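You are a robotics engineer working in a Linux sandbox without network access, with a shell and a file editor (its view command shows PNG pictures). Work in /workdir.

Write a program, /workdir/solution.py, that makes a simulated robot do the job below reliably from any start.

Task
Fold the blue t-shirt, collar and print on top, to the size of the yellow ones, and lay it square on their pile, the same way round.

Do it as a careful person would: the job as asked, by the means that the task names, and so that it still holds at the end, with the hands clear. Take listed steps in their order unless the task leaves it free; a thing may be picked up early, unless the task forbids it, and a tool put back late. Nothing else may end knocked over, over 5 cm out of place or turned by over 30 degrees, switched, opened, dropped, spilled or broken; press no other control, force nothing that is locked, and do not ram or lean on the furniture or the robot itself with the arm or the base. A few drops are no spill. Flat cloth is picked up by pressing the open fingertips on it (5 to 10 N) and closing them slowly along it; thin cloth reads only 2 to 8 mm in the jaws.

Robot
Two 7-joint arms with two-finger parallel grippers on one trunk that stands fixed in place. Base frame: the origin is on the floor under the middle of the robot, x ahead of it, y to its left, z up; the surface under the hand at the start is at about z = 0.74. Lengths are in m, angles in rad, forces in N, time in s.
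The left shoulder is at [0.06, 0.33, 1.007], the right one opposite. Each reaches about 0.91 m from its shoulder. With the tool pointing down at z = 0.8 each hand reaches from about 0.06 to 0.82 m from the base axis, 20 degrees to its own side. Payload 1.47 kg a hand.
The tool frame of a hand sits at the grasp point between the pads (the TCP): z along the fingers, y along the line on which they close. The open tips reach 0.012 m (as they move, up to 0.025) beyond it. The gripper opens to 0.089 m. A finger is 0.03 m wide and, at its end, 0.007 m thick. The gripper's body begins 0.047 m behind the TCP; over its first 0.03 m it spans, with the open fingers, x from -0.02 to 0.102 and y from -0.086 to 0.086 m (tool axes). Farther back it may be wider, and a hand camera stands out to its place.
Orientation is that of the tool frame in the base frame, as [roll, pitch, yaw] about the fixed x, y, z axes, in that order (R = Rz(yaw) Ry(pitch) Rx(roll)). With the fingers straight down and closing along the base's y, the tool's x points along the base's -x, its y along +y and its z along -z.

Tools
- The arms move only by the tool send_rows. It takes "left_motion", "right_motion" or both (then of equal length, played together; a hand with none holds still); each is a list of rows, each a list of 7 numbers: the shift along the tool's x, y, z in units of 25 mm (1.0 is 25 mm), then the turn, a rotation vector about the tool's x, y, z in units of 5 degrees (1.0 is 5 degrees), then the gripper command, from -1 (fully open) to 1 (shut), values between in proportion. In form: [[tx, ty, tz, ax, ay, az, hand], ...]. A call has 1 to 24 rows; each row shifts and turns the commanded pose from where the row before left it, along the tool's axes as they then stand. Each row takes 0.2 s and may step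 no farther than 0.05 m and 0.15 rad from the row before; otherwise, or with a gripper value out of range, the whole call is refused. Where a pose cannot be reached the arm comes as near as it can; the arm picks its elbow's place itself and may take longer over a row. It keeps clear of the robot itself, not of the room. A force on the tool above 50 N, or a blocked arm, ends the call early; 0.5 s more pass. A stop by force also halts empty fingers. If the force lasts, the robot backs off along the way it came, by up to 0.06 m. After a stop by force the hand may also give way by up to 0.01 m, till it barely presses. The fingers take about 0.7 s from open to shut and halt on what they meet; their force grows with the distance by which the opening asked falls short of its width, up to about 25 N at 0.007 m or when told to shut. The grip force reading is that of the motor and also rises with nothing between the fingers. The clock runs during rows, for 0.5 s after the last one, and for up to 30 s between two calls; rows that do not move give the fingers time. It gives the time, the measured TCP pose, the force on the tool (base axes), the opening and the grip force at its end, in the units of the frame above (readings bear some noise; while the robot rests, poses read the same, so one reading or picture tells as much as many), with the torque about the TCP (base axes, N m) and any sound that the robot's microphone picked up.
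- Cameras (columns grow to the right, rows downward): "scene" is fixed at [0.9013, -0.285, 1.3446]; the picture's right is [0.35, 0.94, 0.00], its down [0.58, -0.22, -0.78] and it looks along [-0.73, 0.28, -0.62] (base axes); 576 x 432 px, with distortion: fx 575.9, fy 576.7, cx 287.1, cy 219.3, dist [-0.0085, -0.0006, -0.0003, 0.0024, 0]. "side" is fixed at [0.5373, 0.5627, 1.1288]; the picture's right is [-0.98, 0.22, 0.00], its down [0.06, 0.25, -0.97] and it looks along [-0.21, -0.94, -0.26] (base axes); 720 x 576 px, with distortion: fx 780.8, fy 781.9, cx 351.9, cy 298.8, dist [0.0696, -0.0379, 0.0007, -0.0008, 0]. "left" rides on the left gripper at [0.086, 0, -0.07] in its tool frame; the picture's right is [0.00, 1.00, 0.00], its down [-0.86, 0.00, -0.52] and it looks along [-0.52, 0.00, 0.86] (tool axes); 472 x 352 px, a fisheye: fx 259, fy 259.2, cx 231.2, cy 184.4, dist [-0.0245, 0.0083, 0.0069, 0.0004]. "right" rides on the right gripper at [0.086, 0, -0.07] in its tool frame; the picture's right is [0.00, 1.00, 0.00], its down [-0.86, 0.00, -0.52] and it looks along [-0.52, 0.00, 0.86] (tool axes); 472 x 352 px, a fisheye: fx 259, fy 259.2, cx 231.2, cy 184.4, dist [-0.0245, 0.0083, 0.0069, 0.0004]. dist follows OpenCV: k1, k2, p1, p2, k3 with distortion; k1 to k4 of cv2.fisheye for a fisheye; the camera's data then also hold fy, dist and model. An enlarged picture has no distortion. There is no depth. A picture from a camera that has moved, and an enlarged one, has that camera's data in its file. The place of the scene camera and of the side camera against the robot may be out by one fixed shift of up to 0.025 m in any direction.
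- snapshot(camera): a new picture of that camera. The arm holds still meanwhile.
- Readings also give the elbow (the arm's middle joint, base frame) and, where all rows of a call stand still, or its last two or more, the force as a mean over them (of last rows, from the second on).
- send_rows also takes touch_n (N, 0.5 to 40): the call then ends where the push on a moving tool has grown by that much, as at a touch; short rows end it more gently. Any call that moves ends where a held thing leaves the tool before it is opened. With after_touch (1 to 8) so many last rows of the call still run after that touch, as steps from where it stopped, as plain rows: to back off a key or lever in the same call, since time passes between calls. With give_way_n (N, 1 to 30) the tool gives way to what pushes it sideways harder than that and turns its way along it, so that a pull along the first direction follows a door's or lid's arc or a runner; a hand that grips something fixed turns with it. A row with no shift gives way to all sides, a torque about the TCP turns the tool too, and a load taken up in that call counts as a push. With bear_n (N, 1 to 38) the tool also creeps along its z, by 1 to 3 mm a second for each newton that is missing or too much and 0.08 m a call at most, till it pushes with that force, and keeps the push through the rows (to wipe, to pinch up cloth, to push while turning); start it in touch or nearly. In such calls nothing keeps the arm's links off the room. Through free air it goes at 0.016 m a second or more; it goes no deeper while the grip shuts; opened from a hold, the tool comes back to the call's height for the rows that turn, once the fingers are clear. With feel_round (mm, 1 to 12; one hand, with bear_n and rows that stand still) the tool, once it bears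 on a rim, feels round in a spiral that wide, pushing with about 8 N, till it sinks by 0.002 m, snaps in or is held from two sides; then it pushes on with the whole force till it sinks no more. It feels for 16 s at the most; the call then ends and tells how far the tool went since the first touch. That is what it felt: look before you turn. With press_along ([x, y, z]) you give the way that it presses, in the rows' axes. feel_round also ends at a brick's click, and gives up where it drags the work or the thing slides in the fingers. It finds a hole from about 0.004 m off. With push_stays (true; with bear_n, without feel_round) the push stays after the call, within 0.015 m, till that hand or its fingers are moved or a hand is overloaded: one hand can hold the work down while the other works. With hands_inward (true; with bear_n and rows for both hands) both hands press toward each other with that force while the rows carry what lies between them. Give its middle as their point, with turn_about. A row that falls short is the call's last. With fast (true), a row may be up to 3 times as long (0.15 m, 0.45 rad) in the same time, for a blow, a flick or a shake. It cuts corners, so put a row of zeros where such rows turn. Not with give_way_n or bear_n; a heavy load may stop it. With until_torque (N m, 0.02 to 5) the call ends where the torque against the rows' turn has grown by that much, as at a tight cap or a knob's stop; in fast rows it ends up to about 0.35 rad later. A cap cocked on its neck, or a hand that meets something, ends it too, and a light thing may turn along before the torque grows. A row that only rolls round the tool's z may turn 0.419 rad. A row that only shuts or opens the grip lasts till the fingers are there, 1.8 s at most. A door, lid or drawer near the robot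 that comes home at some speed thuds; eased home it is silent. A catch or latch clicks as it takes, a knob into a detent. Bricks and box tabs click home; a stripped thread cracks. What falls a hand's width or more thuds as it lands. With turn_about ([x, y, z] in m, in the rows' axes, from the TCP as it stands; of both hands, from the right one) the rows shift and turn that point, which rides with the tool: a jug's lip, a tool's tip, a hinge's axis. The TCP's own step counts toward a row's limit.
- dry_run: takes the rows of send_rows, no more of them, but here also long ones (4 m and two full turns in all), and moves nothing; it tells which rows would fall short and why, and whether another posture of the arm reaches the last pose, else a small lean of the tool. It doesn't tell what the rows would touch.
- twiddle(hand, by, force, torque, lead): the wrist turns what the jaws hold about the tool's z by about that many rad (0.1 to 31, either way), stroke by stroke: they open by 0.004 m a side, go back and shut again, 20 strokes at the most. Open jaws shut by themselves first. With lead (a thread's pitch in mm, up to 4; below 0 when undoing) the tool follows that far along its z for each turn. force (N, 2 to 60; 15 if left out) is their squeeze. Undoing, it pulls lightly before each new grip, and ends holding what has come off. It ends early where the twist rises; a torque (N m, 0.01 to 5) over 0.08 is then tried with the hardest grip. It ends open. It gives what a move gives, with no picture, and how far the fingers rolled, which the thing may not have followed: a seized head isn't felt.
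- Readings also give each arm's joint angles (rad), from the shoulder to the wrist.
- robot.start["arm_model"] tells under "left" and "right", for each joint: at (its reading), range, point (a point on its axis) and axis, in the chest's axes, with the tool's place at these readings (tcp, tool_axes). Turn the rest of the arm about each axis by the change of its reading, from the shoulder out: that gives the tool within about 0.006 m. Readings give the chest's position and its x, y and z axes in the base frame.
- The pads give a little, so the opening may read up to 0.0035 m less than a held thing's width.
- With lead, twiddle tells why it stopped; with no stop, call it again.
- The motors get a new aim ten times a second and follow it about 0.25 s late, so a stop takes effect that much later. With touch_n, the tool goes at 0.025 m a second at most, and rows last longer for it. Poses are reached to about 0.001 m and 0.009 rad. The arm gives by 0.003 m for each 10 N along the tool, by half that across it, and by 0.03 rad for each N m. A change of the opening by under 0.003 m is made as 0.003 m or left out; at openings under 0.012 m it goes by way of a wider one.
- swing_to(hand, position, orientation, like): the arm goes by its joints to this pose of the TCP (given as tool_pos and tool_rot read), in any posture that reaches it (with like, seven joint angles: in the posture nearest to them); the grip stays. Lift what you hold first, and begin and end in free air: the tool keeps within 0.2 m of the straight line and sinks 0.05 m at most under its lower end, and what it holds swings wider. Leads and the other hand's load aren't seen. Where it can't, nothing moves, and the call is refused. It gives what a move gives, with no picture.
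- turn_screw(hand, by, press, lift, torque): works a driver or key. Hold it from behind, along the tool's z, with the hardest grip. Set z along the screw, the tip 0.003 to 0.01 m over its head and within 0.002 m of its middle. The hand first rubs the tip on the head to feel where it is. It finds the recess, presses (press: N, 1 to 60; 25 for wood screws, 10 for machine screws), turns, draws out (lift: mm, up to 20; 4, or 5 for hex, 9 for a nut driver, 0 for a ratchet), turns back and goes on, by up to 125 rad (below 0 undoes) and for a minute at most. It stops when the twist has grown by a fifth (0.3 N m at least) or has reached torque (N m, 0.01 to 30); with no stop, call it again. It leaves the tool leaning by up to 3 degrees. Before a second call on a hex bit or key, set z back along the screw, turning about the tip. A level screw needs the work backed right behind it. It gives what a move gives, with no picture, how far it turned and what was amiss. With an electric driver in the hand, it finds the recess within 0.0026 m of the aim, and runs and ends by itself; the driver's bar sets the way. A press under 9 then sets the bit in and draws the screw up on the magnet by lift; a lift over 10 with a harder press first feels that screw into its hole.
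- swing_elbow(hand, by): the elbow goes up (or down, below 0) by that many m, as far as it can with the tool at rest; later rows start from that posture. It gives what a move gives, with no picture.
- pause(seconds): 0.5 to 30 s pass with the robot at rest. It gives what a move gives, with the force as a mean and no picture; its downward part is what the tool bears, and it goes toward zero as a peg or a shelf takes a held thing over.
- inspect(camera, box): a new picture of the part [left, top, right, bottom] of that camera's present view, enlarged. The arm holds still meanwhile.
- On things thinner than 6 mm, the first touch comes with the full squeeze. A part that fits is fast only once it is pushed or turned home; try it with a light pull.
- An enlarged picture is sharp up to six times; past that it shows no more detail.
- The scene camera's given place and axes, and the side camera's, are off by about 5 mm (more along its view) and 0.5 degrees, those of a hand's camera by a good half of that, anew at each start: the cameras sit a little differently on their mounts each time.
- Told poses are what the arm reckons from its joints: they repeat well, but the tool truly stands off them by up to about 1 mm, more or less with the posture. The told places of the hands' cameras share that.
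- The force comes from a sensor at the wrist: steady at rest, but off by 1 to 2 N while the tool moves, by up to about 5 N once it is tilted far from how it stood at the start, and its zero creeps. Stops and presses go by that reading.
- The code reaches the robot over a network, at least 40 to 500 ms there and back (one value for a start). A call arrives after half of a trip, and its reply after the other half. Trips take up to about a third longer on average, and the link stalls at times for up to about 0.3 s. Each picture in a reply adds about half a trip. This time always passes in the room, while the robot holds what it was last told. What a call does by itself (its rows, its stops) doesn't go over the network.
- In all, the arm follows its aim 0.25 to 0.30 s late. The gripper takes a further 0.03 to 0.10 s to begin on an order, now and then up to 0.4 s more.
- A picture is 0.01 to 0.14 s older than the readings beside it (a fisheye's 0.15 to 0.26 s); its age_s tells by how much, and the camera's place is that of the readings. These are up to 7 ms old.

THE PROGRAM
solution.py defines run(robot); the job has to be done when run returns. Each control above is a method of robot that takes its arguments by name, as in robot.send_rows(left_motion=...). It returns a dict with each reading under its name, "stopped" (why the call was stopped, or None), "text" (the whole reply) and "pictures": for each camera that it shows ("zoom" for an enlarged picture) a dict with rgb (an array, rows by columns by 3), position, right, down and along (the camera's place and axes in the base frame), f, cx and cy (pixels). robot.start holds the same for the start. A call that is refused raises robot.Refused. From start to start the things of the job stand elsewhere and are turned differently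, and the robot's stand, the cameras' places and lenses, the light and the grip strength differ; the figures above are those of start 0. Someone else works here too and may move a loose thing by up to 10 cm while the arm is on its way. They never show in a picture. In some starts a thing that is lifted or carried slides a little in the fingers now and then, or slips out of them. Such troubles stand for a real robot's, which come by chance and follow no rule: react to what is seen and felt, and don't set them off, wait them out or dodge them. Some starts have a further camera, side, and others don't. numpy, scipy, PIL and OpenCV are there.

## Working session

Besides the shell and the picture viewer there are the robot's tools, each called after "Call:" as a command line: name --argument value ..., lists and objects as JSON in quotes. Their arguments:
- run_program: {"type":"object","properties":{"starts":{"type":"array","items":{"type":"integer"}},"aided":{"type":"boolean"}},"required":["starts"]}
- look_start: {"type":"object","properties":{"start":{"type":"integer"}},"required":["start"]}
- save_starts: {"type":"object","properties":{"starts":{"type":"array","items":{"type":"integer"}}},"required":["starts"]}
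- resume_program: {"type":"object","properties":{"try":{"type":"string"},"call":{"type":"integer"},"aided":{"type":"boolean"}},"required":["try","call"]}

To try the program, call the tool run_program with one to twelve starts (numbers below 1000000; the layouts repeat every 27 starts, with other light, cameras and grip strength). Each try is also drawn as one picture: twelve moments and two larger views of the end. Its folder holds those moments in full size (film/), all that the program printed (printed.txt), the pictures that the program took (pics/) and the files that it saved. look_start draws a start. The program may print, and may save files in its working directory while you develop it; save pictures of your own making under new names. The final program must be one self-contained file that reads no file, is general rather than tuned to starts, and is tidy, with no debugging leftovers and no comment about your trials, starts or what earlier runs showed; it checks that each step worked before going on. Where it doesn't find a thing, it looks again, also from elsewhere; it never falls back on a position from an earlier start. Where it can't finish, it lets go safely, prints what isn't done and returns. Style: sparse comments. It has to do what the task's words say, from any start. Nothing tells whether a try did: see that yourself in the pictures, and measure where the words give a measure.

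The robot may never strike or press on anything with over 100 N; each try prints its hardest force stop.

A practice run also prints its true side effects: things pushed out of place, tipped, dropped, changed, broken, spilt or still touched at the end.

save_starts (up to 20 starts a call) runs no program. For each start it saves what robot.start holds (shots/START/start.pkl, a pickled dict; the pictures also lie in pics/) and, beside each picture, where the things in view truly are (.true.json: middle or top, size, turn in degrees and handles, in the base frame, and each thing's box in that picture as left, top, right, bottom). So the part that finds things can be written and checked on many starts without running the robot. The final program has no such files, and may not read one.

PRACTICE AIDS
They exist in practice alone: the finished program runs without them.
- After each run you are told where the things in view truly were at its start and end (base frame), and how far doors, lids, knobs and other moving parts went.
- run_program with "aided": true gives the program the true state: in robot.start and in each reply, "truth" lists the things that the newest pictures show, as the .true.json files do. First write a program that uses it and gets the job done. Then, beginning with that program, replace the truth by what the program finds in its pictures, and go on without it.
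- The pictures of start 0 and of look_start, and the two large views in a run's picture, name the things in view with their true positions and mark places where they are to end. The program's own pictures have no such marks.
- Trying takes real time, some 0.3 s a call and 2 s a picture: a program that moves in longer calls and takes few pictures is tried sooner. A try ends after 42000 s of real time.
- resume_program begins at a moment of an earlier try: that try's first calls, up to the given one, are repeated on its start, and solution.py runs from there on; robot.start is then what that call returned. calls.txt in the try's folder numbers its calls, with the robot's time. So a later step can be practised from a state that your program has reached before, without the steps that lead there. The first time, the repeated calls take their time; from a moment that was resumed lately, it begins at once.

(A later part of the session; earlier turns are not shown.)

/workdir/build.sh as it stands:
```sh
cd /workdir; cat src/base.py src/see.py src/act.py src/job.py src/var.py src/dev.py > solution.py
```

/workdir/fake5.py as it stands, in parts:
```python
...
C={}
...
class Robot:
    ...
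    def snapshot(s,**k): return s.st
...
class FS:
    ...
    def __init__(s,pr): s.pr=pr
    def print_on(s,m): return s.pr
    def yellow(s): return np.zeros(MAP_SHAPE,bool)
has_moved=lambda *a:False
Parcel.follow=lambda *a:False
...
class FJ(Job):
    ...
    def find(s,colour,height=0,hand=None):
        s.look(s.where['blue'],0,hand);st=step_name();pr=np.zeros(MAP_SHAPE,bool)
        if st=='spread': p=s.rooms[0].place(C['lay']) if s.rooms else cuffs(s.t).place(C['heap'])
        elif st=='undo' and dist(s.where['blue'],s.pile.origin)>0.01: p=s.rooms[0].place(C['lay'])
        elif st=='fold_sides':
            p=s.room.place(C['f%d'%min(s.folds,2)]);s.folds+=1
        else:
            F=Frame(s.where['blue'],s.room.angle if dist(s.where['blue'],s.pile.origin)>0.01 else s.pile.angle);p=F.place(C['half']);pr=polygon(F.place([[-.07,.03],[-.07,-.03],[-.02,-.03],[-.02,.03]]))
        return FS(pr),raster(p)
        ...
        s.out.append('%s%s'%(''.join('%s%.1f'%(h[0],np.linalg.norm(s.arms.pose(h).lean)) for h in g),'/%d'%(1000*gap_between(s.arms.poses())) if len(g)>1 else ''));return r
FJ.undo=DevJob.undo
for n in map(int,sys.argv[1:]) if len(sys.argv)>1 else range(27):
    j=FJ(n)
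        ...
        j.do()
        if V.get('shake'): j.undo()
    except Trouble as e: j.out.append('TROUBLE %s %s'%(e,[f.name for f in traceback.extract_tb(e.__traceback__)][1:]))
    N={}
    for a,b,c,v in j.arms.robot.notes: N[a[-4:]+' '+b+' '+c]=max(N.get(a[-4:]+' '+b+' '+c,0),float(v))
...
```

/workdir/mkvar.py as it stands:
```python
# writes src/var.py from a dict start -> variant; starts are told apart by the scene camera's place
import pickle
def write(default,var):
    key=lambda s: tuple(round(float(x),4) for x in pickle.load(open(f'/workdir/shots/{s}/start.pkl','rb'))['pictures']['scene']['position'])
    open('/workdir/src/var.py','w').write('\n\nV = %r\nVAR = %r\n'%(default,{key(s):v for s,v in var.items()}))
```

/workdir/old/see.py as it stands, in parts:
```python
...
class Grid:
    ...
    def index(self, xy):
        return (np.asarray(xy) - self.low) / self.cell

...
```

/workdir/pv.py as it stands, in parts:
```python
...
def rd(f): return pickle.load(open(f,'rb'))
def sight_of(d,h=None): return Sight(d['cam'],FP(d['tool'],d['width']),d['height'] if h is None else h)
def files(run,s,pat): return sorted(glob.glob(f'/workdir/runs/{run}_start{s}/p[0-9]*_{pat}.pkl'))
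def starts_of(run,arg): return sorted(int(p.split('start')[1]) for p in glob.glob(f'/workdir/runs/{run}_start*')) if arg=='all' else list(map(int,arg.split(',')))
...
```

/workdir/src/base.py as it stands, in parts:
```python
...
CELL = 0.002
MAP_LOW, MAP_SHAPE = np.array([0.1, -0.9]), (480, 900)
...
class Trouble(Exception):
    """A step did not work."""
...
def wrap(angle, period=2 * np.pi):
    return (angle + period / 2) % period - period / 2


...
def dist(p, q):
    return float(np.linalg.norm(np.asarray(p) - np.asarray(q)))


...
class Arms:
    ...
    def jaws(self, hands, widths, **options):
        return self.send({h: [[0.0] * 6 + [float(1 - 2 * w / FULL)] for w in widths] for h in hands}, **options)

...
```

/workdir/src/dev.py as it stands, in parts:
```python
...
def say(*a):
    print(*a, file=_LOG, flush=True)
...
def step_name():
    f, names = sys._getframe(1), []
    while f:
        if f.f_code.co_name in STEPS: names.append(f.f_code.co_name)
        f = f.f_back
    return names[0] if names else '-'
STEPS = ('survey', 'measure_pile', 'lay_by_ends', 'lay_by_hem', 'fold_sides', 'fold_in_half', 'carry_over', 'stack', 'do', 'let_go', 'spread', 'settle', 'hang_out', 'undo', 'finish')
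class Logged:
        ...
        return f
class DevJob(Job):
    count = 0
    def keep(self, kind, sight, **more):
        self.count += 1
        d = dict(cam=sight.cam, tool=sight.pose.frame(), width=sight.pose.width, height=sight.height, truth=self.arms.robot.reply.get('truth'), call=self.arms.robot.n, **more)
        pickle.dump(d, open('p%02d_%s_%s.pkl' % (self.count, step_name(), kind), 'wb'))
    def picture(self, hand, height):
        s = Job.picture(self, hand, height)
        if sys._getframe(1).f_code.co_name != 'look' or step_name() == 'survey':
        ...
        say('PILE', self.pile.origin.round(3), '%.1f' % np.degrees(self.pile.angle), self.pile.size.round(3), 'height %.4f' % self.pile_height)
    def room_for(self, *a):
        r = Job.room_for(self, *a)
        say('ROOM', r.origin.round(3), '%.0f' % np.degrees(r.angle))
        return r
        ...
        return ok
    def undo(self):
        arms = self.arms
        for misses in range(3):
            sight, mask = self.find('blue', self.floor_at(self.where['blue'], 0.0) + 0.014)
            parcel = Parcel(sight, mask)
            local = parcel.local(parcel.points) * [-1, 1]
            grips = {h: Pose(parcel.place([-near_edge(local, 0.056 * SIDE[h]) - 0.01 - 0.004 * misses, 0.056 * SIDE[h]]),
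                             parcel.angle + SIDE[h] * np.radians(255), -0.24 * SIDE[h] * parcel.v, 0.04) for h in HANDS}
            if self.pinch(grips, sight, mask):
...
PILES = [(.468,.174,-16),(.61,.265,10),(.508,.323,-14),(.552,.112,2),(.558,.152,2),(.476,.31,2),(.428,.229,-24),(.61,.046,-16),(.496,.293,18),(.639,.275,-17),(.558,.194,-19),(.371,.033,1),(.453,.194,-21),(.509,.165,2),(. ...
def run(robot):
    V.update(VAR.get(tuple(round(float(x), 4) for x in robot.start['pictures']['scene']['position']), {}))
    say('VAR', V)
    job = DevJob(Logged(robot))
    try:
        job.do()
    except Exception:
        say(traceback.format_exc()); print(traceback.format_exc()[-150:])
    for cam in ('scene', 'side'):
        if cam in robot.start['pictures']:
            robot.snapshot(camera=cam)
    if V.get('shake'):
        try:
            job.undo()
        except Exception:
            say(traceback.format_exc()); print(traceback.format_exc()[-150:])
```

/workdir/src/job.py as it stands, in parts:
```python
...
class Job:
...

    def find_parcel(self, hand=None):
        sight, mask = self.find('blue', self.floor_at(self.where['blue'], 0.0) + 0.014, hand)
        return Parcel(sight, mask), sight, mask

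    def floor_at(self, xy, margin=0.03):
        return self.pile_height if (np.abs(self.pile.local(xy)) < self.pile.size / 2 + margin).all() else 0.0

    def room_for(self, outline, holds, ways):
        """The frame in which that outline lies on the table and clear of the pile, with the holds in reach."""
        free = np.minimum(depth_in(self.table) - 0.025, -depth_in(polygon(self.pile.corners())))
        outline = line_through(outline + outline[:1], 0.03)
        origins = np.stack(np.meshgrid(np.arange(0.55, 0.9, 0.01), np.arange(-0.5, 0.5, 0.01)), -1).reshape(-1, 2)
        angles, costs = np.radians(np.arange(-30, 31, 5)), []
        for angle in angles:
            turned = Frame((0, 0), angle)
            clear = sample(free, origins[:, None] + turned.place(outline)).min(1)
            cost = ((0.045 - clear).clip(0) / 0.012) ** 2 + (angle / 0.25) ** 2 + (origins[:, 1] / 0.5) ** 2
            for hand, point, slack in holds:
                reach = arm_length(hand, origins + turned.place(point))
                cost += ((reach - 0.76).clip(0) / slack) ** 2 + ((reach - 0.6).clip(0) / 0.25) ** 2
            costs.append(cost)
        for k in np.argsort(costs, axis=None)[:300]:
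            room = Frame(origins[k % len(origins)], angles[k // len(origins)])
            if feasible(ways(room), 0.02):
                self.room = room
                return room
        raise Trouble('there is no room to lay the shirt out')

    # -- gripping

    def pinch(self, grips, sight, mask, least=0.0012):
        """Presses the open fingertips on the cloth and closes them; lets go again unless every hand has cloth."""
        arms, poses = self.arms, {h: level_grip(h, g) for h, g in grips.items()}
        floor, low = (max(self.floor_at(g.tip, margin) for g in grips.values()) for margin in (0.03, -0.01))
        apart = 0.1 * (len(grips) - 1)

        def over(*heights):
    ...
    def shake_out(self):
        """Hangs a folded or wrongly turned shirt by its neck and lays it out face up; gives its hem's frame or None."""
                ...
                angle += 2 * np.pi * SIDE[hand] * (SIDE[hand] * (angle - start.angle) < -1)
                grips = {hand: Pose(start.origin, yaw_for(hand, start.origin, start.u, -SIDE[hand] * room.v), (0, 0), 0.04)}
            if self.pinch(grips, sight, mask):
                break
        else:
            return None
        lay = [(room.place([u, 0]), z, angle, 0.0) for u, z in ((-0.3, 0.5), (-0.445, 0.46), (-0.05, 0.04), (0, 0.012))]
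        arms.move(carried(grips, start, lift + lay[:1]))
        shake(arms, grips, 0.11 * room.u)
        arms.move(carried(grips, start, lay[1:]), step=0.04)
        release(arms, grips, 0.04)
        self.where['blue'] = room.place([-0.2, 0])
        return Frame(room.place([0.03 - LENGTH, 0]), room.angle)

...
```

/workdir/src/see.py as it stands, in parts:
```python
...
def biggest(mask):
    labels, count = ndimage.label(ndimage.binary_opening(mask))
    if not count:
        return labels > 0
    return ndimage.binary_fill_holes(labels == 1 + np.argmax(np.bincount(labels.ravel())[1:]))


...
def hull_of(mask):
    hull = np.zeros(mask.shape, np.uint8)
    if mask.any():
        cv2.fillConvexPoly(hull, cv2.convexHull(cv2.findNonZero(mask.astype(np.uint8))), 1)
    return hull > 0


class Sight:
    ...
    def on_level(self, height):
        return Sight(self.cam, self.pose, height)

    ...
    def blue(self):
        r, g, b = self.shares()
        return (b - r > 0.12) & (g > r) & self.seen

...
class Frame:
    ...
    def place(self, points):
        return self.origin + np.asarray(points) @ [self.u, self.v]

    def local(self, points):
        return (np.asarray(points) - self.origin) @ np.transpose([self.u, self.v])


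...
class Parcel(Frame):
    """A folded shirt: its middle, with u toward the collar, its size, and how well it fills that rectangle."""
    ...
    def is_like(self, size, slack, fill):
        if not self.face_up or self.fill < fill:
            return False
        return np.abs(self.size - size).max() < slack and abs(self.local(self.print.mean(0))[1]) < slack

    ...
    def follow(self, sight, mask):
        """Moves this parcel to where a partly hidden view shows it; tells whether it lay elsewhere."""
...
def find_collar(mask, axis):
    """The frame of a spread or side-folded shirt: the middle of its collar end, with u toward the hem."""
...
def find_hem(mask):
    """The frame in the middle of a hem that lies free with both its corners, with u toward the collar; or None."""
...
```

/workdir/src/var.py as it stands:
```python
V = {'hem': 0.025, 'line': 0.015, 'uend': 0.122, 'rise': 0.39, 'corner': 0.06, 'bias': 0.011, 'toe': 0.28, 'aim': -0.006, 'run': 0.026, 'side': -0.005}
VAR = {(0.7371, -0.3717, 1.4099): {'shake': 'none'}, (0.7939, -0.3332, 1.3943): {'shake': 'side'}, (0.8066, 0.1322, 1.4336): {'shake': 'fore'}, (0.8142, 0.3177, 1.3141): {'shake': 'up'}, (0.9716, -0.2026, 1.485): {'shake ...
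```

```bash
cd /workdir && cat lib.py pv.py ms.py tr.py ov.py sd.py
```

```text
import sys,pickle,glob,os,json,re
from mont import tile,label,load
exec(''.join(open(f'/workdir/src/{k}.py').read() for k in ('base','see','act','job')))
class FP:
    def __init__(s,tool,w=FULL): s.t,s.width=tool,w
    def frame(s): return s.t
def toolof(st,h):
    return FP((np.array(st[h+'_tool_pos']),Rotation.from_euler('xyz',st[h+'_tool_rot']).as_matrix()),st[h+'_width'])
def blue_t(tr): return ([t for t in tr or [] if 'blue' in t['name']] or [None])[0]
def ix(p): return np.round((np.asarray(p)[...,:2]-MAP_LOW)/CELL)[...,::-1].astype(np.int32)
def crop(im,c,hx,hy,z=1):
    i=ix(c)[::-1];a,b=int(hx/CELL),int(hy/CELL)
    im=cv2.copyMakeBorder(im,a,a,b,b,cv2.BORDER_CONSTANT)[i[0]:i[0]+2*a,i[1]:i[1]+2*b]
    im=np.ascontiguousarray(im[::-1,::-1,::-1])
    return cv2.resize(im,None,fx=z,fy=z,interpolation=cv2.INTER_CUBIC) if z!=1 else im
# pv.py RUN starts pattern which hx hy cols [out]: ortho mosaics of saved finds (zoom pictures)
from lib import *
def proj_any(cam,P):
    if cam.get('model')=='fisheye' or (len(cam.get('dist',[]))==4): return project(cam,P)
    d=P-cam['position'];x,y,z=(d@np.asarray(cam[k]) for k in ('right','down','along'))
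    uv=np.stack([cam['cx']+cam['f']*x/z,cam['cy']+cam.get('fy',cam['f'])*y/z],-1).astype(np.float32)
    return uv,((uv>=0)&(uv<np.array(cam['rgb'].shape[1::-1])-1)).all(-1)
def ortho(d,F,hx,hy,h=None,res=0.001):
    u,v=np.meshgrid(np.arange(hx,-hx,-res),np.arange(hy,-hy,-res),indexing='ij')
    P=np.dstack([F.place(np.dstack([u,v])),np.full(u.shape,TABLE_Z+(d['height'] if h is None else h))])
    uv,ok=proj_any(d['cam'],P);im=cv2.remap(d['cam']['rgb'],uv,None,cv2.INTER_CUBIC)
    if d.get('zoom'):
        uv,ok=proj_any(d['zoom'],P);im[ok]=cv2.remap(d['zoom']['rgb'],uv,None,cv2.INTER_LINEAR)[ok]
    return np.ascontiguousarray(im[:,:,::-1])
def rd(f): return pickle.load(open(f,'rb'))
def sight_of(d,h=None): return Sight(d['cam'],FP(d['tool'],d['width']),d['height'] if h is None else h)
def files(run,s,pat): return sorted(glob.glob(f'/workdir/runs/{run}_start{s}/p[0-9]*_{pat}.pkl'))
def starts_of(run,arg): return sorted(int(p.split('start')[1]) for p in glob.glob(f'/workdir/runs/{run}_start*')) if arg=='all' else list(map(int,arg.split(',')))
if __name__=='__main__':
    run,st,pat,which,hx,hy,cols=sys.argv[1:8];res=float(sys.argv[8]) if len(sys.argv)>8 else 0.001;ims=[]
    for s in starts_of(run,st):
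        fs=files(run,s,pat)
        if which!='all': fs=[fs[int(k)] for k in which.split(',') if -len(fs)<=int(k)<len(fs)]
        for f in fs:
            d=rd(f);m=biggest(sight_of(d).blue());p=places(m)
            if not len(p): continue
            ims.append(label(ortho(d,Frame((p.min(0)+p.max(0))/2,0),float(hx),float(hy),res=res),'%d %s'%(s,os.path.basename(f)[:3])))
    cv2.imwrite('v/a.png',tile(ims,int(cols)))
# ms.py RUN [starts]: width profiles of strip, parcel and final state (final in the true pile's frame)
from pv import *
def true_pile(s):
    tr=json.load(open(f'/workdir/shots/{s%27}/pics/000_left.true.json'))['things']
    for f in glob.glob(f'/workdir/shots/{s%27}/pics/*.true.json'): tr+=json.load(open(f))['things']
    t=max([t for t in tr if 'yellow' in t['name']],key=lambda t:t['centre'][2])
    return Frame(t['centre'][:2],np.radians(t['yaw']+90))
def prof(L,us):
    o=[]
    for u in us:
        p=L[abs(L[:,0]-u)<0.006,1]
        o.append('%4d/%-4d'%(1000*p.max()+1,1000*p.min()-1) if len(p) else '   -     ')
    return ' '.join(o)
def wid(L,us):
    return ' '.join('%3d'%(1000*np.ptp(L[abs(L[:,0]-u)<0.006,1])+2) if (abs(L[:,0]-u)<0.006).any() else '  -' for u in us)
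if __name__=='__main__':
  run=sys.argv[1]
  for s in starts_of(run,sys.argv[2] if len(sys.argv)>2 else 'all'):
    out='%6d(%2d)'%(s,s%27)
    f=files(run,s,'fold_sides_blue')
    if f:
        S=sight_of(rd(f[-1]),0.008);m=biggest(S.blue());F,miss=find_collar(m,0.1);L=F.local(places(m))
        out+=' strip '+wid(L,[0.035,0.1,0.16,0.22,0.3,0.41])
    f=files(run,s,'stack_blue')
    if f:
        S=sight_of(rd(f[0]),0.016);P=Parcel(S,biggest(S.blue()));L=P.local(P.points)
        out+=' | parcel %3dx%3d f%.2f '%(*(1000*P.size),P.fill)+wid(L,[0.07,0,-0.09])
    f=files(run,s,'stack_blue')[1:]
    if f:
        S=sight_of(rd(f[-1]),0.05);P=Parcel(S,biggest(S.blue()));T=true_pile(s);L=T.local(P.points)
        out+=' | final %3dx%3d f%.2f a%3d '%(*(1000*P.size),P.fill,np.degrees(wrap(P.angle-T.angle)))+wid(P.local(P.points),[0.07,0,-0.09])
        out+=' out far%3d near%3d left%3d right%3d'%tuple(1000*np.array([L[:,0].max()-.1135,-L[:,0].min()-.1135,L[:,1].max()-.0935,-L[:,1].min()-.0935]))
    print(out)
# tr.py RUN: true corners of the blue shirt at the end, in the true top yellow's frame (aided runs)
from pv import *
for run in sys.argv[1:]:
  R=[]
  for s in starts_of(run,'all'):
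    fs=files(run,s,'stack_blue')
    tr=rd(fs[-1])['truth']
    if not tr: continue
    b=blue_t(tr);ys=[t for t in tr if 'yellow' in t['name']]
    if not ys:
        from ms import true_pile;T=true_pile(s)
    else:
        y=max(ys,key=lambda t:t['centre'][2]);T=Frame(y['centre'][:2],np.radians(y['yaw']+90))
        if y['centre'][2]<0.76:
            from ms import true_pile;T=true_pile(s)
    L=T.local(np.array(b['corners'])[:,:2]);c=[L[np.argmax(L@d)] for d in ([1,1],[1,-1],[-1,-1],[-1,1])]
    n=T.local(b['neck'][:2]);m=T.local(b['centre'][:2])
    Vv=eval([l for l in open(f'runs/{run}_start{s}/log.txt') if l.startswith('VAR')][0][4:])
    row=np.r_[np.ravel(c),n,m,b['top_z']-0.782]*1000;R.append(row)
    print('%s %3d(%2d) FL %4d %4d FR %4d %4d NR %4d %4d NL %4d %4d neck %4d %3d mid %3d %3d thick %2d'%(run,s,s%27,*row),' wtop %3d wfold %3d'%(row[1]-row[3],row[7]-row[5]),'toe',Vv.get('toe'))
  print('        mean FL %4d %4d FR %4d %4d NR %4d %4d NL %4d %4d neck %4d %3d mid %3d %3d thick %2d'%tuple(np.mean(R,0)))
# ov.py RUN starts : strip outline over the parcel picture, in the strip's frame
from pv import *
run=sys.argv[1];ims=[]
for s in starts_of(run,sys.argv[2]):
    f=files(run,s,'fold_sides_blue');g=files(run,s,'stack_blue')
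    if not f or not g: continue
    d=rd(f[-1]);S=sight_of(d);m=biggest(S.blue())
    ang=np.radians(float([l for l in open(f'runs/{run}_start{s}/log.txt') if l.startswith('ROOM')][-1].split()[-1]))
    F,miss=find_collar(m,ang);C=Frame(F.place([0.22,0]),F.angle)
    e=rd(g[0]);res=0.001
    a=ortho(d,C,0.26,0.14,res=res);b=ortho(e,C,0.26,0.14,h=0.01,res=res)
    cs=cv2.findContours(m.astype(np.uint8),cv2.RETR_EXTERNAL,cv2.CHAIN_APPROX_NONE)[0][0][:,0,::-1]
    L=C.local(MAP_LOW+CELL*cs);px=np.c_[(0.14-L[:,1])/res,(0.26-L[:,0])/res].astype(np.int32)
    for im in (a,b):
        cv2.polylines(im,[px],True,(0,0,255),1);cv2.line(im,(140,0),(140,520),(0,255,255),1)
    hand=lambda d:'L' if d['tool'][1][1,0]*0+d['cam']['position'][1]-d['tool'][0][1]>0 else 'R'
    ims.append(label(b,'%d %s%s'%(s,hand(d),hand(e))))
cv2.imwrite('v/a.png',tile(ims,6))
# sd.py RUN starts : crops of the last scene/side pictures round the pile
from pv import *
from ms import true_pile
run=sys.argv[1];ims=[]
for s in starts_of(run,sys.argv[2]):
    T=true_pile(s)
    for name in ('side','scene'):
        fs=sorted(glob.glob(f'runs/{run}_start{s}/pics/*_{name}.png'))
        if len(fs)<2: continue
        im=cv2.imread(fs[-1]);c=json.load(open(fs[-1][:-3]+'json'))
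        d=np.array([*T.origin,0.79])-c['position'];x,y,z=(d@np.array(c[k]) for k in ('right','down','along'))
        f=c.get('f',c.get('fx'));u,v=c['cx']+f*x/z,c['cy']+f*y/z;r=f*0.17/z
        if z<0 or not (0<u<im.shape[1] and 0<v<im.shape[0]): continue
        k=180/r;M=np.array([[k,0,180-k*u],[0,k,130-k*v]])
        ims.append(label(cv2.warpAffine(im,M,(360,260),flags=cv2.INTER_CUBIC),'%d %s'%(s,name)))
cv2.imwrite('v/a.png',tile(ims,4))
```

```bash
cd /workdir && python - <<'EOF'
s=open('src/dev.py').read()
a=s.index("    def undo(self):"); b=s.index("PILES = ")
s=s[:a]+'''    def find_parcel(self, hand=None):
        parcel, sight, mask = PlainJob.find_parcel(self, hand)
        laid = self.floor_at(parcel.origin, 0.0) > 0
        L = self.pile.local(parcel.points)
        say('CHECK', step_name(), 'laid' if laid else 'table', (1000 * parcel.size).round(), 'fill %.2f' % parcel.fill, 'up', parcel.face_up, 'pile', (1000 * self.pile.size).round(),
            ('edges', (1000 * (np.array([L.max(0), -L.min(0)]) + CELL / 2 - self.pile.size / 2)).round().tolist(), 'angle %.1f' % np.degrees(wrap(parcel.angle - self.pile.angle))) if laid else '')
        if step_name() == 'stack' and V.get('fault') == ('final' if laid else 'parcel'):
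            V['fault'] = None
            raise Trouble('forced')
        return parcel, sight, mask
    def pile_moved(self, sight):
        r = PlainJob.pile_moved(self, sight)
        if r: say('PILE MOVED', self.pile.origin.round(3), '%.1f' % np.degrees(self.pile.angle))
        return r
    def do(self, attempt):
        say('ATTEMPT', attempt)
        try:
            PlainJob.do(self, attempt)
        except Exception:
            say(traceback.format_exc())
            raise
        if V.get('once'): return
class DevArms(Arms):
    def move(self, ways, *a, **k):
        fault, caller = V.get('fault'), sys._getframe(1).f_code.co_name
        if isinstance(fault, tuple) and caller == fault[0] and any(map(self.holds, ways)):
            V['seen'] = V.get('seen', 0) + 1
            if V['seen'] == fault[1]:
                V['fault'] = None
                part = {h: w[:fault[2]] for h, w in ways.items()}
                PlainArms.move(self, part, *a, **k)
                self.jaws(fault[3], [0.04] * 4)
                self.jaws(fault[3], [0.0] * 2)
                raise Trouble('forced slip')
        return PlainArms.move(self, ways, *a, **k)
'''+s[b:]
s=s.replace("class DevJob(Job):","PlainJob, PlainArms, plain_run = Job, Arms, run\nclass DevJob(Job):")
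for m in ('picture','find','measure_pile','room_for','pinch'):
    s=s.replace(" Job.%s(self"%m," PlainJob.%s(self"%m)
s=s.replace("'settle', 'hang_out', 'undo', 'finish')","'shake_out', 'put_down')")
a=s.index("def run(robot):")
s=s[:a]+'''def run(robot):
    global Job, Arms
    V.update(VAR.get(tuple(round(float(x), 4) for x in robot.start['pictures']['scene']['position']), {}))
    say('VAR', V)
    Job, Arms = DevJob, DevArms
    try:
        plain_run(Logged(robot))
    except Exception:
        say(traceback.format_exc()); print(traceback.format_exc()[-150:])
    for cam in ('scene', 'side'):
        if cam in robot.start['pictures']:
            robot.snapshot(camera=cam)
'''
s=s.replace("        if V.get('once'): return\n","")
open('src/dev.py','w').write(s)
import mkvar
mkvar.write(dict(hem=.025,line=.0135,uend=.106,uskew=.006,rise=.39,corner=.06,bias=.009,toe=.28,aim=-.006,run=.022,side=-.005),{})
f=open('fake5.py').read()
f=f.replace("FJ.undo=DevJob.undo\n","")
f=f.replace("        j.do()\n        if V.get('shake'): j.undo()\n","        j.do(2)\n        if V.get('again'):\n            if V['again']==2: j.where['blue']=j.room.place([-0.12,0])\n            j.out.append('| %s'%(j.shake_out() is not None))\n")
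f=f.replace("    def print_on(s,m): return s.pr\n","    def print_on(s,m): return s.pr\n    def on_level(s,h): return s\n")
f=f.replace("        elif st=='undo' and dist(s.where['blue'],s.pile.origin)>0.01: p=s.rooms[0].place(C['lay'])\n","")
open('fake5.py','w').write(f)
EOF
sh build.sh; time python fake5.py again=1 2>&1 | tail -40
```

```text
0 room 0.60 -0.21   0 e0.084 p0.040 l0.0r0.0/25 room 0.70 -0.15   5 e0.063 p0.040 l0.0r0.0/116 r0.0 r0.0 l0.2r0.2/69 l0.2r0.2/47 l0.2r0.2/47 | True {'_out l span': 0.69}
1 room 0.64 -0.11   0 e0.072 p0.050 l0.0r0.0/24 room 0.76 -0.06   5 e0.071 p0.029 l0.0r0.0/116 r0.0 r0.0 l0.2r0.2/69 l0.2r0.2/47 l0.2r0.6/83 | True {'over r lean': 1.0, '_out l span': 0.7, '_out r span': 0.68}
2 room 0.64 -0.06   0 e0.168 p0.042 l0.0r0.0/58 room 0.66 -0.02   0 e0.068 p0.049 l0.0r0.0/116 r0.0 l0.0 l0.2r0.2/69 l0.2r0.2/47 l0.2r0.3/50 | True 
3 room 0.55 -0.26   0 e0.080 p0.049 l0.0r0.0/25 room 0.66 -0.20   5 e0.069 p0.043 l0.0r0.0/109 r0.0 r0.0 l0.2r0.2/69 l0.2r0.2/47 l0.2r0.2/47 | True {'_out l span': 0.68}
4 room 0.56 -0.22   0 e0.076 p0.049 l0.0r0.0/21 room 0.68 -0.16   5 e0.075 p0.037 l0.0r0.0/116 r0.0 r0.0 l0.2r0.2/69 l0.2r0.2/47 l0.2r0.2/47 | True {'_out l span': 0.68}
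5 room 0.60 -0.05   0 e0.082 p0.045 l0.0r0.0/58 room 0.71 -0.06   0 e0.072 p0.050 l0.0r0.0/116 r0.0 r0.0 l0.2r0.2/69 l0.2r0.2/47 l0.2r0.3/50 | True {'_out l span': 0.67}
6 room 0.60 -0.16   0 e0.134 p0.045 l0.0r0.0/59 room 0.66 -0.10   5 e0.073 p0.046 l0.0r0.0/116 r0.0 r0.0 l0.2r0.2/69 l0.2r0.2/47 l0.2r0.2/47 | True {'_out l span': 0.65}
7 room 0.75 -0.33  10 e0.059 p0.035 l0.1r0.0/31 room 0.81 -0.20  25 e0.047 p0.019 l0.0r0.0/104 r0.0 r0.0 l0.2r0.2/62 l0.3r0.2/61 l0.2r0.2/47 | True {'_out l lean': 0.8, '_out l span': 0.66, '_out r span': 0.7}
8 room 0.64 -0.06   0 e0.172 p0.045 l0.0r0.0/25 room 0.66 -0.04   5 e0.071 p0.027 l0.0r0.0/116 r0.0 r0.0 l0.2r0.2/69 l0.2r0.2/47 l0.2r0.4/61 | True {'over r lean': 0.8}
9 room 0.64 -0.11   0 e0.074 p0.045 l0.0r0.0/59 room 0.75 -0.04   0 e0.064 p0.042 l0.0r0.0/116 r0.0 l0.0 l0.2r0.2/69 l0.2r0.2/47 l0.2r0.5/81 | True {'over r lean': 0.8, '_out r lean': 0.8, '_out l span': 0.69, '_out r span': 0.67}
10 room 0.59 -0.21   0 e0.068 p0.051 l0.0r0.0/25 room 0.71 -0.11   5 e0.067 p0.041 l0.0r0.0/116 r0.0 r0.0 l0.2r0.2/69 l0.2r0.2/47 l0.2r0.2/47 | True {'_out l span': 0.69}
11 room 0.55 -0.33   0 e0.080 p0.050 l0.0r0.0/24 room 0.66 -0.25  15 e0.075 p0.042 l0.0r0.0/103 r0.0 r0.0 l0.2r0.2/69 l0.2r0.2/47 l0.2r0.2/47 | True {'_out l span': 0.66}
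12 room 0.59 -0.20   0 e0.070 p0.046 l0.0r0.0/58 room 0.71 -0.14   5 e0.069 p0.042 l0.0r0.0/116 r0.0 r0.0 l0.2r0.2/69 l0.2r0.2/47 l0.2r0.2/47 | True {'_out l span': 0.69}
13 room 0.59 -0.20   0 e0.078 p0.045 l0.0r0.0/25 room 0.70 -0.15  10 e0.068 p0.043 l0.0r0.0/116 r0.0 r0.0 l0.2r0.2/70 l0.2r0.2/47 l0.2r0.2/47 | True {'_out l span': 0.67}
14 room 0.64 -0.11   0 e0.076 p0.050 l0.0r0.0/25 room 0.75 -0.11   5 e0.065 p0.044 l0.0r0.0/116 r0.0 r0.0 l0.2r0.2/69 l0.2r0.2/47 l0.2r0.3/49 | True {'_out l span': 0.69, '_out r span': 0.66}
15 room 0.59 -0.38   0 e0.070 p0.048 l0.0r0.0/25 room 0.73 -0.29  20 e0.102 p0.037 l0.0r0.0/101 r0.0 r0.0 l0.2r0.2/51 l0.4r0.2/68 l0.2r0.2/47 | True {'_hem l lean': 1.0, '_hem l span': 0.65, 'ides l lean': 1.0, '_out l lean': 0.8, '_out l span': 0.66, '_out r span': 0.69}
16 room 0.60 -0.19   0 e0.084 p0.044 l0.0r0.0/24 room 0.71 -0.14   5 e0.073 p0.028 l0.0r0.0/116 r0.0 r0.0 l0.2r0.2/69 l0.2r0.2/47 l0.2r0.3/49 | True {'_out l span': 0.69}
17 room 0.60 -0.18   0 e0.140 p0.042 l0.0r0.0/59 room 0.65 -0.15   5 e0.069 p0.049 l0.0r0.0/116 r0.0 r0.0 l0.2r0.2/69 l0.2r0.2/47 l0.2r0.2/48 | True {'_out l span': 0.67}
18 room 0.55 -0.21   0 e0.078 p0.049 l0.0r0.0/25 room 0.66 -0.12   5 e0.067 p0.043 l0.0r0.0/116 r0.0 r0.0 l0.2r0.2/69 l0.2r0.2/47 l0.2r0.2/47 | True {'_out l span': 0.66}
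19 room 0.57 0.00   0 e0.084 p0.254 l0.0r0.0/60 room 0.67 0.01   0 e0.064 p0.224 l0.0r0.0/116 r0.0 l0.0 l0.2r0.2/69 l0.2r0.2/47 l0.2r1.1/94 | True {'over r lean': 1.4, '_out r lean': 1.2, '_out r span': 0.65}
20 room 0.69 0.00   0 e0.074 p0.053 l0.0r0.0/61 room 0.80 0.00   0 e0.064 p0.093 l0.0r0.0/116 r0.0 l0.0 l0.2r0.2/69 l0.2r0.2/47 l0.2r1.1/94 | True {'over r lean': 1.4, '_out r lean': 1.2, '_out r span': 0.7, '_out l span': 0.7}
21 room 0.65 0.00   0 e0.132 p0.042 l0.0r0.0/25 room 0.71 0.00   0 e0.072 p0.085 l0.0r0.0/116 r0.0 l0.0 l0.2r0.2/69 l0.2r0.2/47 l0.2r0.6/91 | True {'over r lean': 0.9, '_out r lean': 0.9, '_out l span': 0.65, '_out r span': 0.65}
22 room 0.63 -0.04   0 e0.112 p0.050 l0.0r0.0/25 room 0.71 -0.05   0 e0.072 p0.051 l0.0r0.0/116 r0.0 l0.0 l0.2r0.2/69 l0.2r0.2/47 l0.2r0.5/79 | True {'over r lean': 0.9, '_out l span': 0.66}
23 room 0.62 -0.10   0 e0.096 p0.047 l0.0r0.0/25 room 0.71 -0.10   5 e0.065 p0.043 l0.0r0.0/116 r0.0 r0.0 l0.2r0.2/69 l0.2r0.2/47 l0.2r0.4/60 | True {'over r lean': 0.8, '_out l span': 0.68}
24 room 0.64 -0.10   0 e0.072 p0.043 l0.0r0.0/60 room 0.76 -0.09   5 e0.071 p0.050 l0.0r0.0/116 r0.0 r0.0 l0.2r0.2/69 l0.2r0.2/47 l0.2r0.2/47 | True {'_out l span': 0.7, '_out r span': 0.67}
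25 room 0.73 -0.17   0 e0.072 p0.049 l0.0r0.0/59 room 0.83 -0.07   5 e0.051 p0.033 l0.0r0.0/116 r0.0 r0.0 l0.2r0.2/69 l0.2r0.2/47 l0.2r0.3/53 | True {'_out l span': 0.7, '_out r span': 0.71}
26 room 0.68 -0.23   0 e0.068 p0.050 l0.0r0.0/59 room 0.79 -0.12  10 e0.058 p0.039 l0.0r0.0/116 r0.0 r0.0 l0.2r0.2/70 l0.2r0.2/47 l0.2r0.2/47 | True {'_out l span': 0.69, '_out r span': 0.7}
real	0m32.228s
user	0m31.408s
sys	0m0.995s
```

```bash
cd /workdir && sed -i 's/shake(arms, grips, 0.11 \* room.u)/shake(arms, grips, -0.11 * room.u)/' src/job.py && sh build.sh && python fake5.py again=1 2>&1 | sed 's/.*|//' | nl -v0 | grep -v 'True $' ; python fake5.py again=2 0 7 15 19 25 2>&1 | sed 's/.*|//'
cat > t13.py <<'EOF'
from pv import *
from ms import true_pile
for run in ('015','017','019'):
  for s in starts_of(run,'all'):
    log=open(f'runs/{run}_start{s}/log.txt').read().split('\n')
    fy=files(run,s,'measure_pile_yellow')
    h=float([l for l in log if l.startswith('PILE')][0].split()[-1])
    table=np.ones(MAP_SHAPE,bool);table[int((1.2-0.1)/CELL):]=False
    S=sight_of(rd(fy[0]),h-0.014);o='%s %d'%(run,s)
    wood=np.zeros(MAP_SHAPE,bool)
    for f in files(run,s,'survey_*')[:2]: wood|=sight_of(rd(f)).table()
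    table=np.maximum.accumulate(hull_of(wood))
    pile=Parcel(S,hull_of(biggest(S.yellow()&table)))
    for k,f in enumerate(files(run,s,'spread_blue')):
        d=rd(f);B=sight_of(d);m=biggest(B.blue()&table)
        T=B.on_level(h-0.006);o0=pile.origin.copy()
        mv=pile.follow(T,biggest(T.yellow()&table))
        P=Parcel(B,m);top,miss=find_collar(m,0.0)
        o+=' | moved %d hem %d like %d (%d %d f%.2f up%d) miss %.4f'%(mv,find_hem(m) is not None,P.is_like(pile.size,0.07,0.75),*(1000*P.size),P.fill,P.face_up,miss)
    print(o)
EOF
python t13.py
```

```text
     1	 True {'over r lean': 1.0}
     7	 True {'_out l lean': 0.8}
     8	 True {'over r lean': 0.8}
     9	 True {'over r lean': 0.8, '_out r lean': 0.8}
    15	 True {'_hem l lean': 1.0, '_hem l span': 0.65, 'ides l lean': 1.0, '_out l lean': 0.8}
    19	 True {'over r lean': 1.4, '_out r lean': 1.2, '_out r span': 0.65}
    20	 True {'over r lean': 1.4, '_out r lean': 1.2, '_out r span': 0.65}
    21	 True {'over r lean': 0.9, '_out r lean': 0.9}
    22	 True {'over r lean': 0.9}
    23	 True {'over r lean': 0.8}
 True 
 True {'_out l lean': 0.9}
 True {'_hem l lean': 1.0, '_hem l span': 0.65, 'ides l lean': 1.0, '_out l lean': 0.9}
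 True {'over r lean': 1.4}
 True 
015 82 | moved 0 hem 0 like 0 (242 162 f0.73 up0) miss 0.0037 | moved 0 hem 1 like 0 (300 439 f0.73 up1) miss 0.0029
015 84 | moved 0 hem 0 like 0 (244 164 f0.73 up0) miss 0.0042 | moved 0 hem 1 like 0 (296 455 f0.70 up0) miss 0.0033
015 85 | moved 0 hem 0 like 0 (241 163 f0.73 up0) miss 0.0038 | moved 0 hem 1 like 0 (296 447 f0.72 up1) miss 0.0033
015 87 | moved 0 hem 0 like 0 (240 161 f0.72 up0) miss 0.0039 | moved 0 hem 1 like 0 (293 441 f0.73 up1) miss 0.0033
015 89 | moved 0 hem 0 like 0 (245 165 f0.73 up0) miss 0.0037 | moved 0 hem 1 like 0 (297 453 f0.73 up0) miss 0.0033
015 91 | moved 0 hem 0 like 0 (243 164 f0.73 up0) miss 0.0038 | moved 0 hem 1 like 0 (302 443 f0.73 up0) miss 0.0030
015 94 | moved 0 hem 0 like 0 (243 165 f0.73 up0) miss 0.0037 | moved 0 hem 1 like 0 (300 441 f0.74 up1) miss 0.0033
015 97 | moved 0 hem 0 like 0 (242 164 f0.73 up0) miss 0.0038 | moved 0 hem 1 like 0 (299 451 f0.71 up0) miss 0.0033
015 99 | moved 0 hem 0 like 0 (163 241 f0.74 up0) miss 0.0037 | moved 0 hem 1 like 0 (300 437 f0.74 up0) miss 0.0033
015 100 | moved 0 hem 0 like 0 (240 162 f0.73 up0) miss 0.0037 | moved 0 hem 1 like 0 (293 449 f0.72 up0) miss 0.0032
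015 105 | moved 0 hem 0 like 0 (242 163 f0.73 up0) miss 0.0039 | moved 0 hem 1 like 0 (295 441 f0.74 up1) miss 0.0031
015 106 | moved 0 hem 0 like 0 (164 243 f0.73 up0) miss 0.0038 | moved 0 hem 1 like 0 (306 443 f0.72 up0) miss 0.0033
017 108 | moved 0 hem 0 like 0 (244 166 f0.73 up0) miss 0.0036 | moved 0 hem 1 like 0 (301 446 f0.72 up0) miss 0.0029
017 110 | moved 0 hem 0 like 0 (244 164 f0.73 up0) miss 0.0037 | moved 0 hem 1 like 0 (298 442 f0.74 up0) miss 0.0029
017 112 | moved 0 hem 0 like 0 (242 162 f0.73 up0) miss 0.0037 | moved 0 hem 1 like 0 (296 439 f0.73 up1) miss 0.0030
017 115 | moved 0 hem 0 like 0 (241 162 f0.73 up0) miss 0.0039 | moved 0 hem 1 like 0 (298 433 f0.73 up0) miss 0.0029
017 117 | moved 0 hem 0 like 0 (244 165 f0.73 up0) miss 0.0032 | moved 0 hem 1 like 0 (292 453 f0.72 up0) miss 0.0032
017 119 | moved 0 hem 0 like 0 (243 162 f0.73 up0) miss 0.0040 | moved 0 hem 1 like 0 (294 449 f0.73 up0) miss 0.0032
017 120 | moved 0 hem 0 like 0 (244 164 f0.73 up0) miss 0.0041 | moved 0 hem 1 like 0 (299 453 f0.73 up0) miss 0.0034
017 123 | moved 0 hem 0 like 0 (161 240 f0.74 up0) miss 0.0040 | moved 0 hem 1 like 0 (292 431 f0.75 up1) miss 0.0032
017 125 | moved 0 hem 0 like 0 (246 165 f0.73 up0) miss 0.0035 | moved 0 hem 1 like 0 (299 448 f0.73 up0) miss 0.0032
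017 128 | moved 0 hem 0 like 0 (241 162 f0.73 up0) miss 0.0041 | moved 0 hem 1 like 0 (291 454 f0.72 up1) miss 0.0033
017 129 | moved 0 hem 0 like 0 (239 160 f0.73 up0) miss 0.0038 | moved 0 hem 1 like 0 (295 442 f0.72 up1) miss 0.0033
017 134 | moved 0 hem 0 like 0 (241 162 f0.73 up0) miss 0.0029 | moved 0 hem 0 like 0 (240 161 f0.73 up0) miss 0.0029 | moved 0 hem 0 like 0 (243 162 f0.72 up0) miss 0.0029 | moved 0 hem 0 like 0 (241 163 f0.73 up0) miss 0.0032 | moved 0 hem 1 like 0 (289 438 f0.73 up0) miss 0.0030
019 136 | moved 0 hem 0 like 0 (238 161 f0.73 up0) miss 0.0040 | moved 0 hem 1 like 0 (292 441 f0.73 up0) miss 0.0033
019 138 | moved 0 hem 0 like 0 (165 244 f0.73 up0) miss 0.0040 | moved 0 hem 1 like 0 (297 434 f0.75 up0) miss 0.0032
019 140 | moved 0 hem 0 like 0 (239 161 f0.73 up0) miss 0.0039 | moved 0 hem 1 like 0 (291 441 f0.73 up1) miss 0.0032
019 141 | moved 0 hem 0 like 0 (165 245 f0.73 up0) miss 0.0039 | moved 0 hem 1 like 0 (299 439 f0.74 up0) miss 0.0032
019 142 | moved 0 hem 0 like 0 (242 164 f0.73 up0) miss 0.0037 | moved 0 hem 1 like 0 (308 438 f0.72 up0) miss 0.0029
019 143 | moved 0 hem 0 like 0 (241 165 f0.73 up0) miss 0.0037 | moved 0 hem 1 like 0 (304 440 f0.73 up0) miss 0.0029
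019 145 | moved 0 hem 0 like 0 (242 163 f0.73 up0) miss 0.0037 | moved 0 hem 1 like 0 (296 439 f0.74 up0) miss 0.0032
019 148 | moved 0 hem 0 like 0 (242 163 f0.73 up0) miss 0.0038 | moved 0 hem 1 like 0 (295 441 f0.73 up0) miss 0.0033
019 151 | moved 0 hem 0 like 0 (243 164 f0.73 up0) miss 0.0037 | moved 0 hem 1 like 0 (296 445 f0.73 up0) miss 0.0034
019 154 | moved 0 hem 0 like 0 (239 161 f0.73 up0) miss 0.0037 | moved 0 hem 1 like 0 (295 441 f0.72 up0) miss 0.0033
019 160 | moved 0 hem 0 like 0 (245 164 f0.73 up0) miss 0.0038 | moved 0 hem 1 like 0 (302 436 f0.74 up0) miss 0.0031
019 161 | moved 0 hem 0 like 0 (244 164 f0.73 up0) miss 0.0028 | moved 0 hem 1 like 0 (295 443 f0.73 up0) miss 0.0031
```

```bash
cd /workdir && python tr.py 017 019; python ms.py 017; python pv.py 017 all stack_blue -1 0.15 0.13 6; grep FOUND runs/017_start108/log.txt | tail -1 | cut -c1-1500
```

```text
017 108( 0) FL  100  100 FR   97  -86 NR -107  -72 NL -103   95 neck  108 -11 mid -11   7 thick 38  wtop 186 wfold 167 toe 0.18
017 110( 2) FL   84   91 FR  100  -72 NR  -96  -83 NL -106   75 neck  104   4 mid -11   1 thick 38  wtop 163 wfold 159 toe 0.28
017 112( 4) FL   90   76 FR   89  -91 NR -102  -74 NL -106   73 neck   98  -4 mid -11   1 thick 39  wtop 168 wfold 148 toe 0.18
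017 115( 7) FL   90  119 FR  102  -80 NR -108  -67 NL -104   86 neck  120  11 mid  -9   6 thick 36  wtop 200 wfold 153 toe 0.28
017 117( 9) FL   90  106 FR   91  -91 NR -104  -78 NL -101   96 neck  113  -2 mid -15   4 thick 39  wtop 197 wfold 174 toe 0.18
017 119(11) FL   98   97 FR   98  -78 NR -102  -69 NL -107   89 neck  110   4 mid -12   8 thick 37  wtop 176 wfold 159 toe 0.28
017 120(12) FL   87  102 FR   98  -85 NR -107  -76 NL  -96   83 neck  107   2 mid -10   3 thick 41  wtop 187 wfold 160 toe 0.18
017 123(15) FL  101  105 FR  100  -85 NR -106  -67 NL  -99   89 neck  113  -1 mid  -8   6 thick 33  wtop 191 wfold 157 toe 0.28
017 125(17) FL  104   89 FR   90 -103 NR -106  -95 NL -102   82 neck  114  -4 mid -11   0 thick 36  wtop 193 wfold 177 toe 0.18
017 128(20) FL  106   83 FR   86 -101 NR -102  -70 NL  -94   93 neck  112  -8 mid  -5   4 thick 44  wtop 185 wfold 164 toe 0.28
017 129(21) FL  103   80 FR   97  -74 NR -101  -58 NL -102   83 neck  107  10 mid  -8   7 thick 37  wtop 155 wfold 142 toe 0.18
017 134(26) FL   83  113 FR  108  -72 NR -106  -73 NL -114   89 neck  116  14 mid -12  13 thick 34  wtop 185 wfold 163 toe 0.28
        mean FL   95   97 FR   96  -85 NR -104  -73 NL -103   86 neck  110   1 mid -10   5 thick 38
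019 136( 1) FL   97   78 FR  104  -64 NR  -95  -89 NL  -98   75 neck  106   9 mid  -8  -1 thick 38  wtop 142 wfold 165 toe 0.28
019 138( 3) FL   91  102 FR  101  -71 NR  -91  -85 NL -101   85 neck  108  11 mid  -6   4 thick 34  wtop 174 wfold 171 toe 0.28
019 140( 5) FL   92   99 FR   96  -76 NR -104  -84 NL  -93   91 neck  105   0 mid  -8   6 thick 36  wtop 176 wfold 175 toe 0.28
019 141( 6) FL   96   83 FR   98  -80 NR -104  -77 NL  -92   95 neck  109  -9 mid -10   4 thick 37  wtop 163 wfold 172 toe 0.28
019 142( 7) FL   95   89 FR  103  -59 NR -100  -81 NL  -90   80 neck  105  -4 mid -10   0 thick 37  wtop 149 wfold 161 toe 0.28
019 143( 8) FL   88   92 FR   99  -84 NR  -93  -96 NL  -98   80 neck  108   0 mid -11  -3 thick 38  wtop 177 wfold 177 toe 0.28
019 145(10) FL   98  103 FR  102  -63 NR  -95  -92 NL  -91   96 neck  107  12 mid  -7   6 thick 35  wtop 166 wfold 188 toe 0.28
019 148(13) FL  108   72 FR  101  -79 NR  -95  -82 NL  -91   88 neck  110  -5 mid  -4   1 thick 35  wtop 151 wfold 170 toe 0.28
019 151(16) FL  106   89 FR   92  -89 NR  -93  -96 NL  -97   91 neck  107   3 mid  -8   0 thick 37  wtop 179 wfold 187 toe 0.28
019 154(19) FL   96   78 FR  109  -65 NR -104  -80 NL -100   85 neck  105 -18 mid -14   2 thick 41  wtop 144 wfold 166 toe 0.28
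019 160(25) FL   93  101 FR   95  -82 NR -112  -88 NL  -98   91 neck  101  -1 mid -15  -2 thick 37  wtop 183 wfold 180 toe 0.28
019 161(26) FL   94  102 FR   92  -76 NR -110  -83 NL  -98   98 neck  107   9 mid -12   5 thick 32  wtop 178 wfold 181 toe 0.28
        mean FL   96   91 FR   99  -74 NR -100  -86 NL  -96   88 neck  106   0 mid  -9   1 thick 37
   108( 0) strip 154 157 156 152 144 127 | parcel 242x185 f0.87 159 178 173 | final 234x197 f0.89 a -2 196 187 177 out far  5 near  1 left 12 right -4
   110( 2) strip 153 158 153 148 137 112 | parcel 229x173 f0.90 157 173 161 | final 227x184 f0.90 a  5 180 183 167 out far  1 near  0 left  0 right  1
   112( 4) strip 149 155 152 150 142 129 | parcel 228x169 f0.91 162 168 162 | final 219x186 f0.89 a -2 182 182 158 out far -5 near -1 left  0 right  0
   115( 7) strip 154 157 157 156 148 140 | parcel 242x185 f0.85 157 183 173 | final 242x211 f0.84 a  3 209 196 172 out far  5 near  7 left 23 right  0
   117( 9) strip 158 168 163 160 149 138 | parcel 237x184 f0.91 169 181 183 | final 237x207 f0.88 a -1 205 198 186 out far  5 near  4 left 13 right  5
   119(11) strip 162 167 160 154 146 124 | parcel 234x179 f0.91 171 171 172 | final 234x188 f0.90 a  0 188 182 170 out far  4 near  1 left  5 right -5
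   120(12) strip 165 170 163 160 156 142 | parcel 233x184 f0.89 173 178 171 | final 226x200 f0.87 a  0 200 189 164 out far -3 near  0 left 13 right -2
   123(15) strip 164 166 160 155 145 114 | parcel 237x180 f0.88 164 173 170 | final 231x194 f0.88 a  0 192 181 169 out far  6 near -3 left 12 right -7
   125(17) strip 158 164 166 162 154 138 | parcel 238x195 f0.85 162 182 183 | final 236x213 f0.89 a -1 203 206 194 out far  5 near  2 left 12 right 14
   128(20) strip 166 172 168 166 158 142 | parcel 231x189 f0.88 169 177 181 | final 224x191 f0.89 a -4 191 176 171 out far  1 near -3 left  0 right  6
   129(21) strip 138 152 143 138 130 108 | parcel 223x157 f0.93 147 157 151 | final 220x169 f0.91 a  0 167 166 152 out far -2 near -6 left -2 right-16
   134(26) strip 150 162 157 154 147 128 | parcel 241x177 f0.84 160 168 172 | final 240x196 f0.88 a  2 194 188 175 out far  8 near  4 left 32 right-21
FOUND blue 22 [0.472 0.184] {'name': 'blue t-shirt', 'centre': [0.459, 0.184, 0.796], 'corners': [[0.345, 0.134, 0.792], [0.538, 0.064, 0.791], [0.592, 0.243, 0.785], [0.395, 0.294, 0.807]], 'top_z': 0.821, 'own_corners': [[0.501, 0.164, 0.788], [0.485, 0.153, 0.787], [0.52, 0.204, 0.807], [0.512, 0.146, 0.786]], 'lies_open': 0.28, 'neck': [0.569, 0.133, 0.783]}
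```

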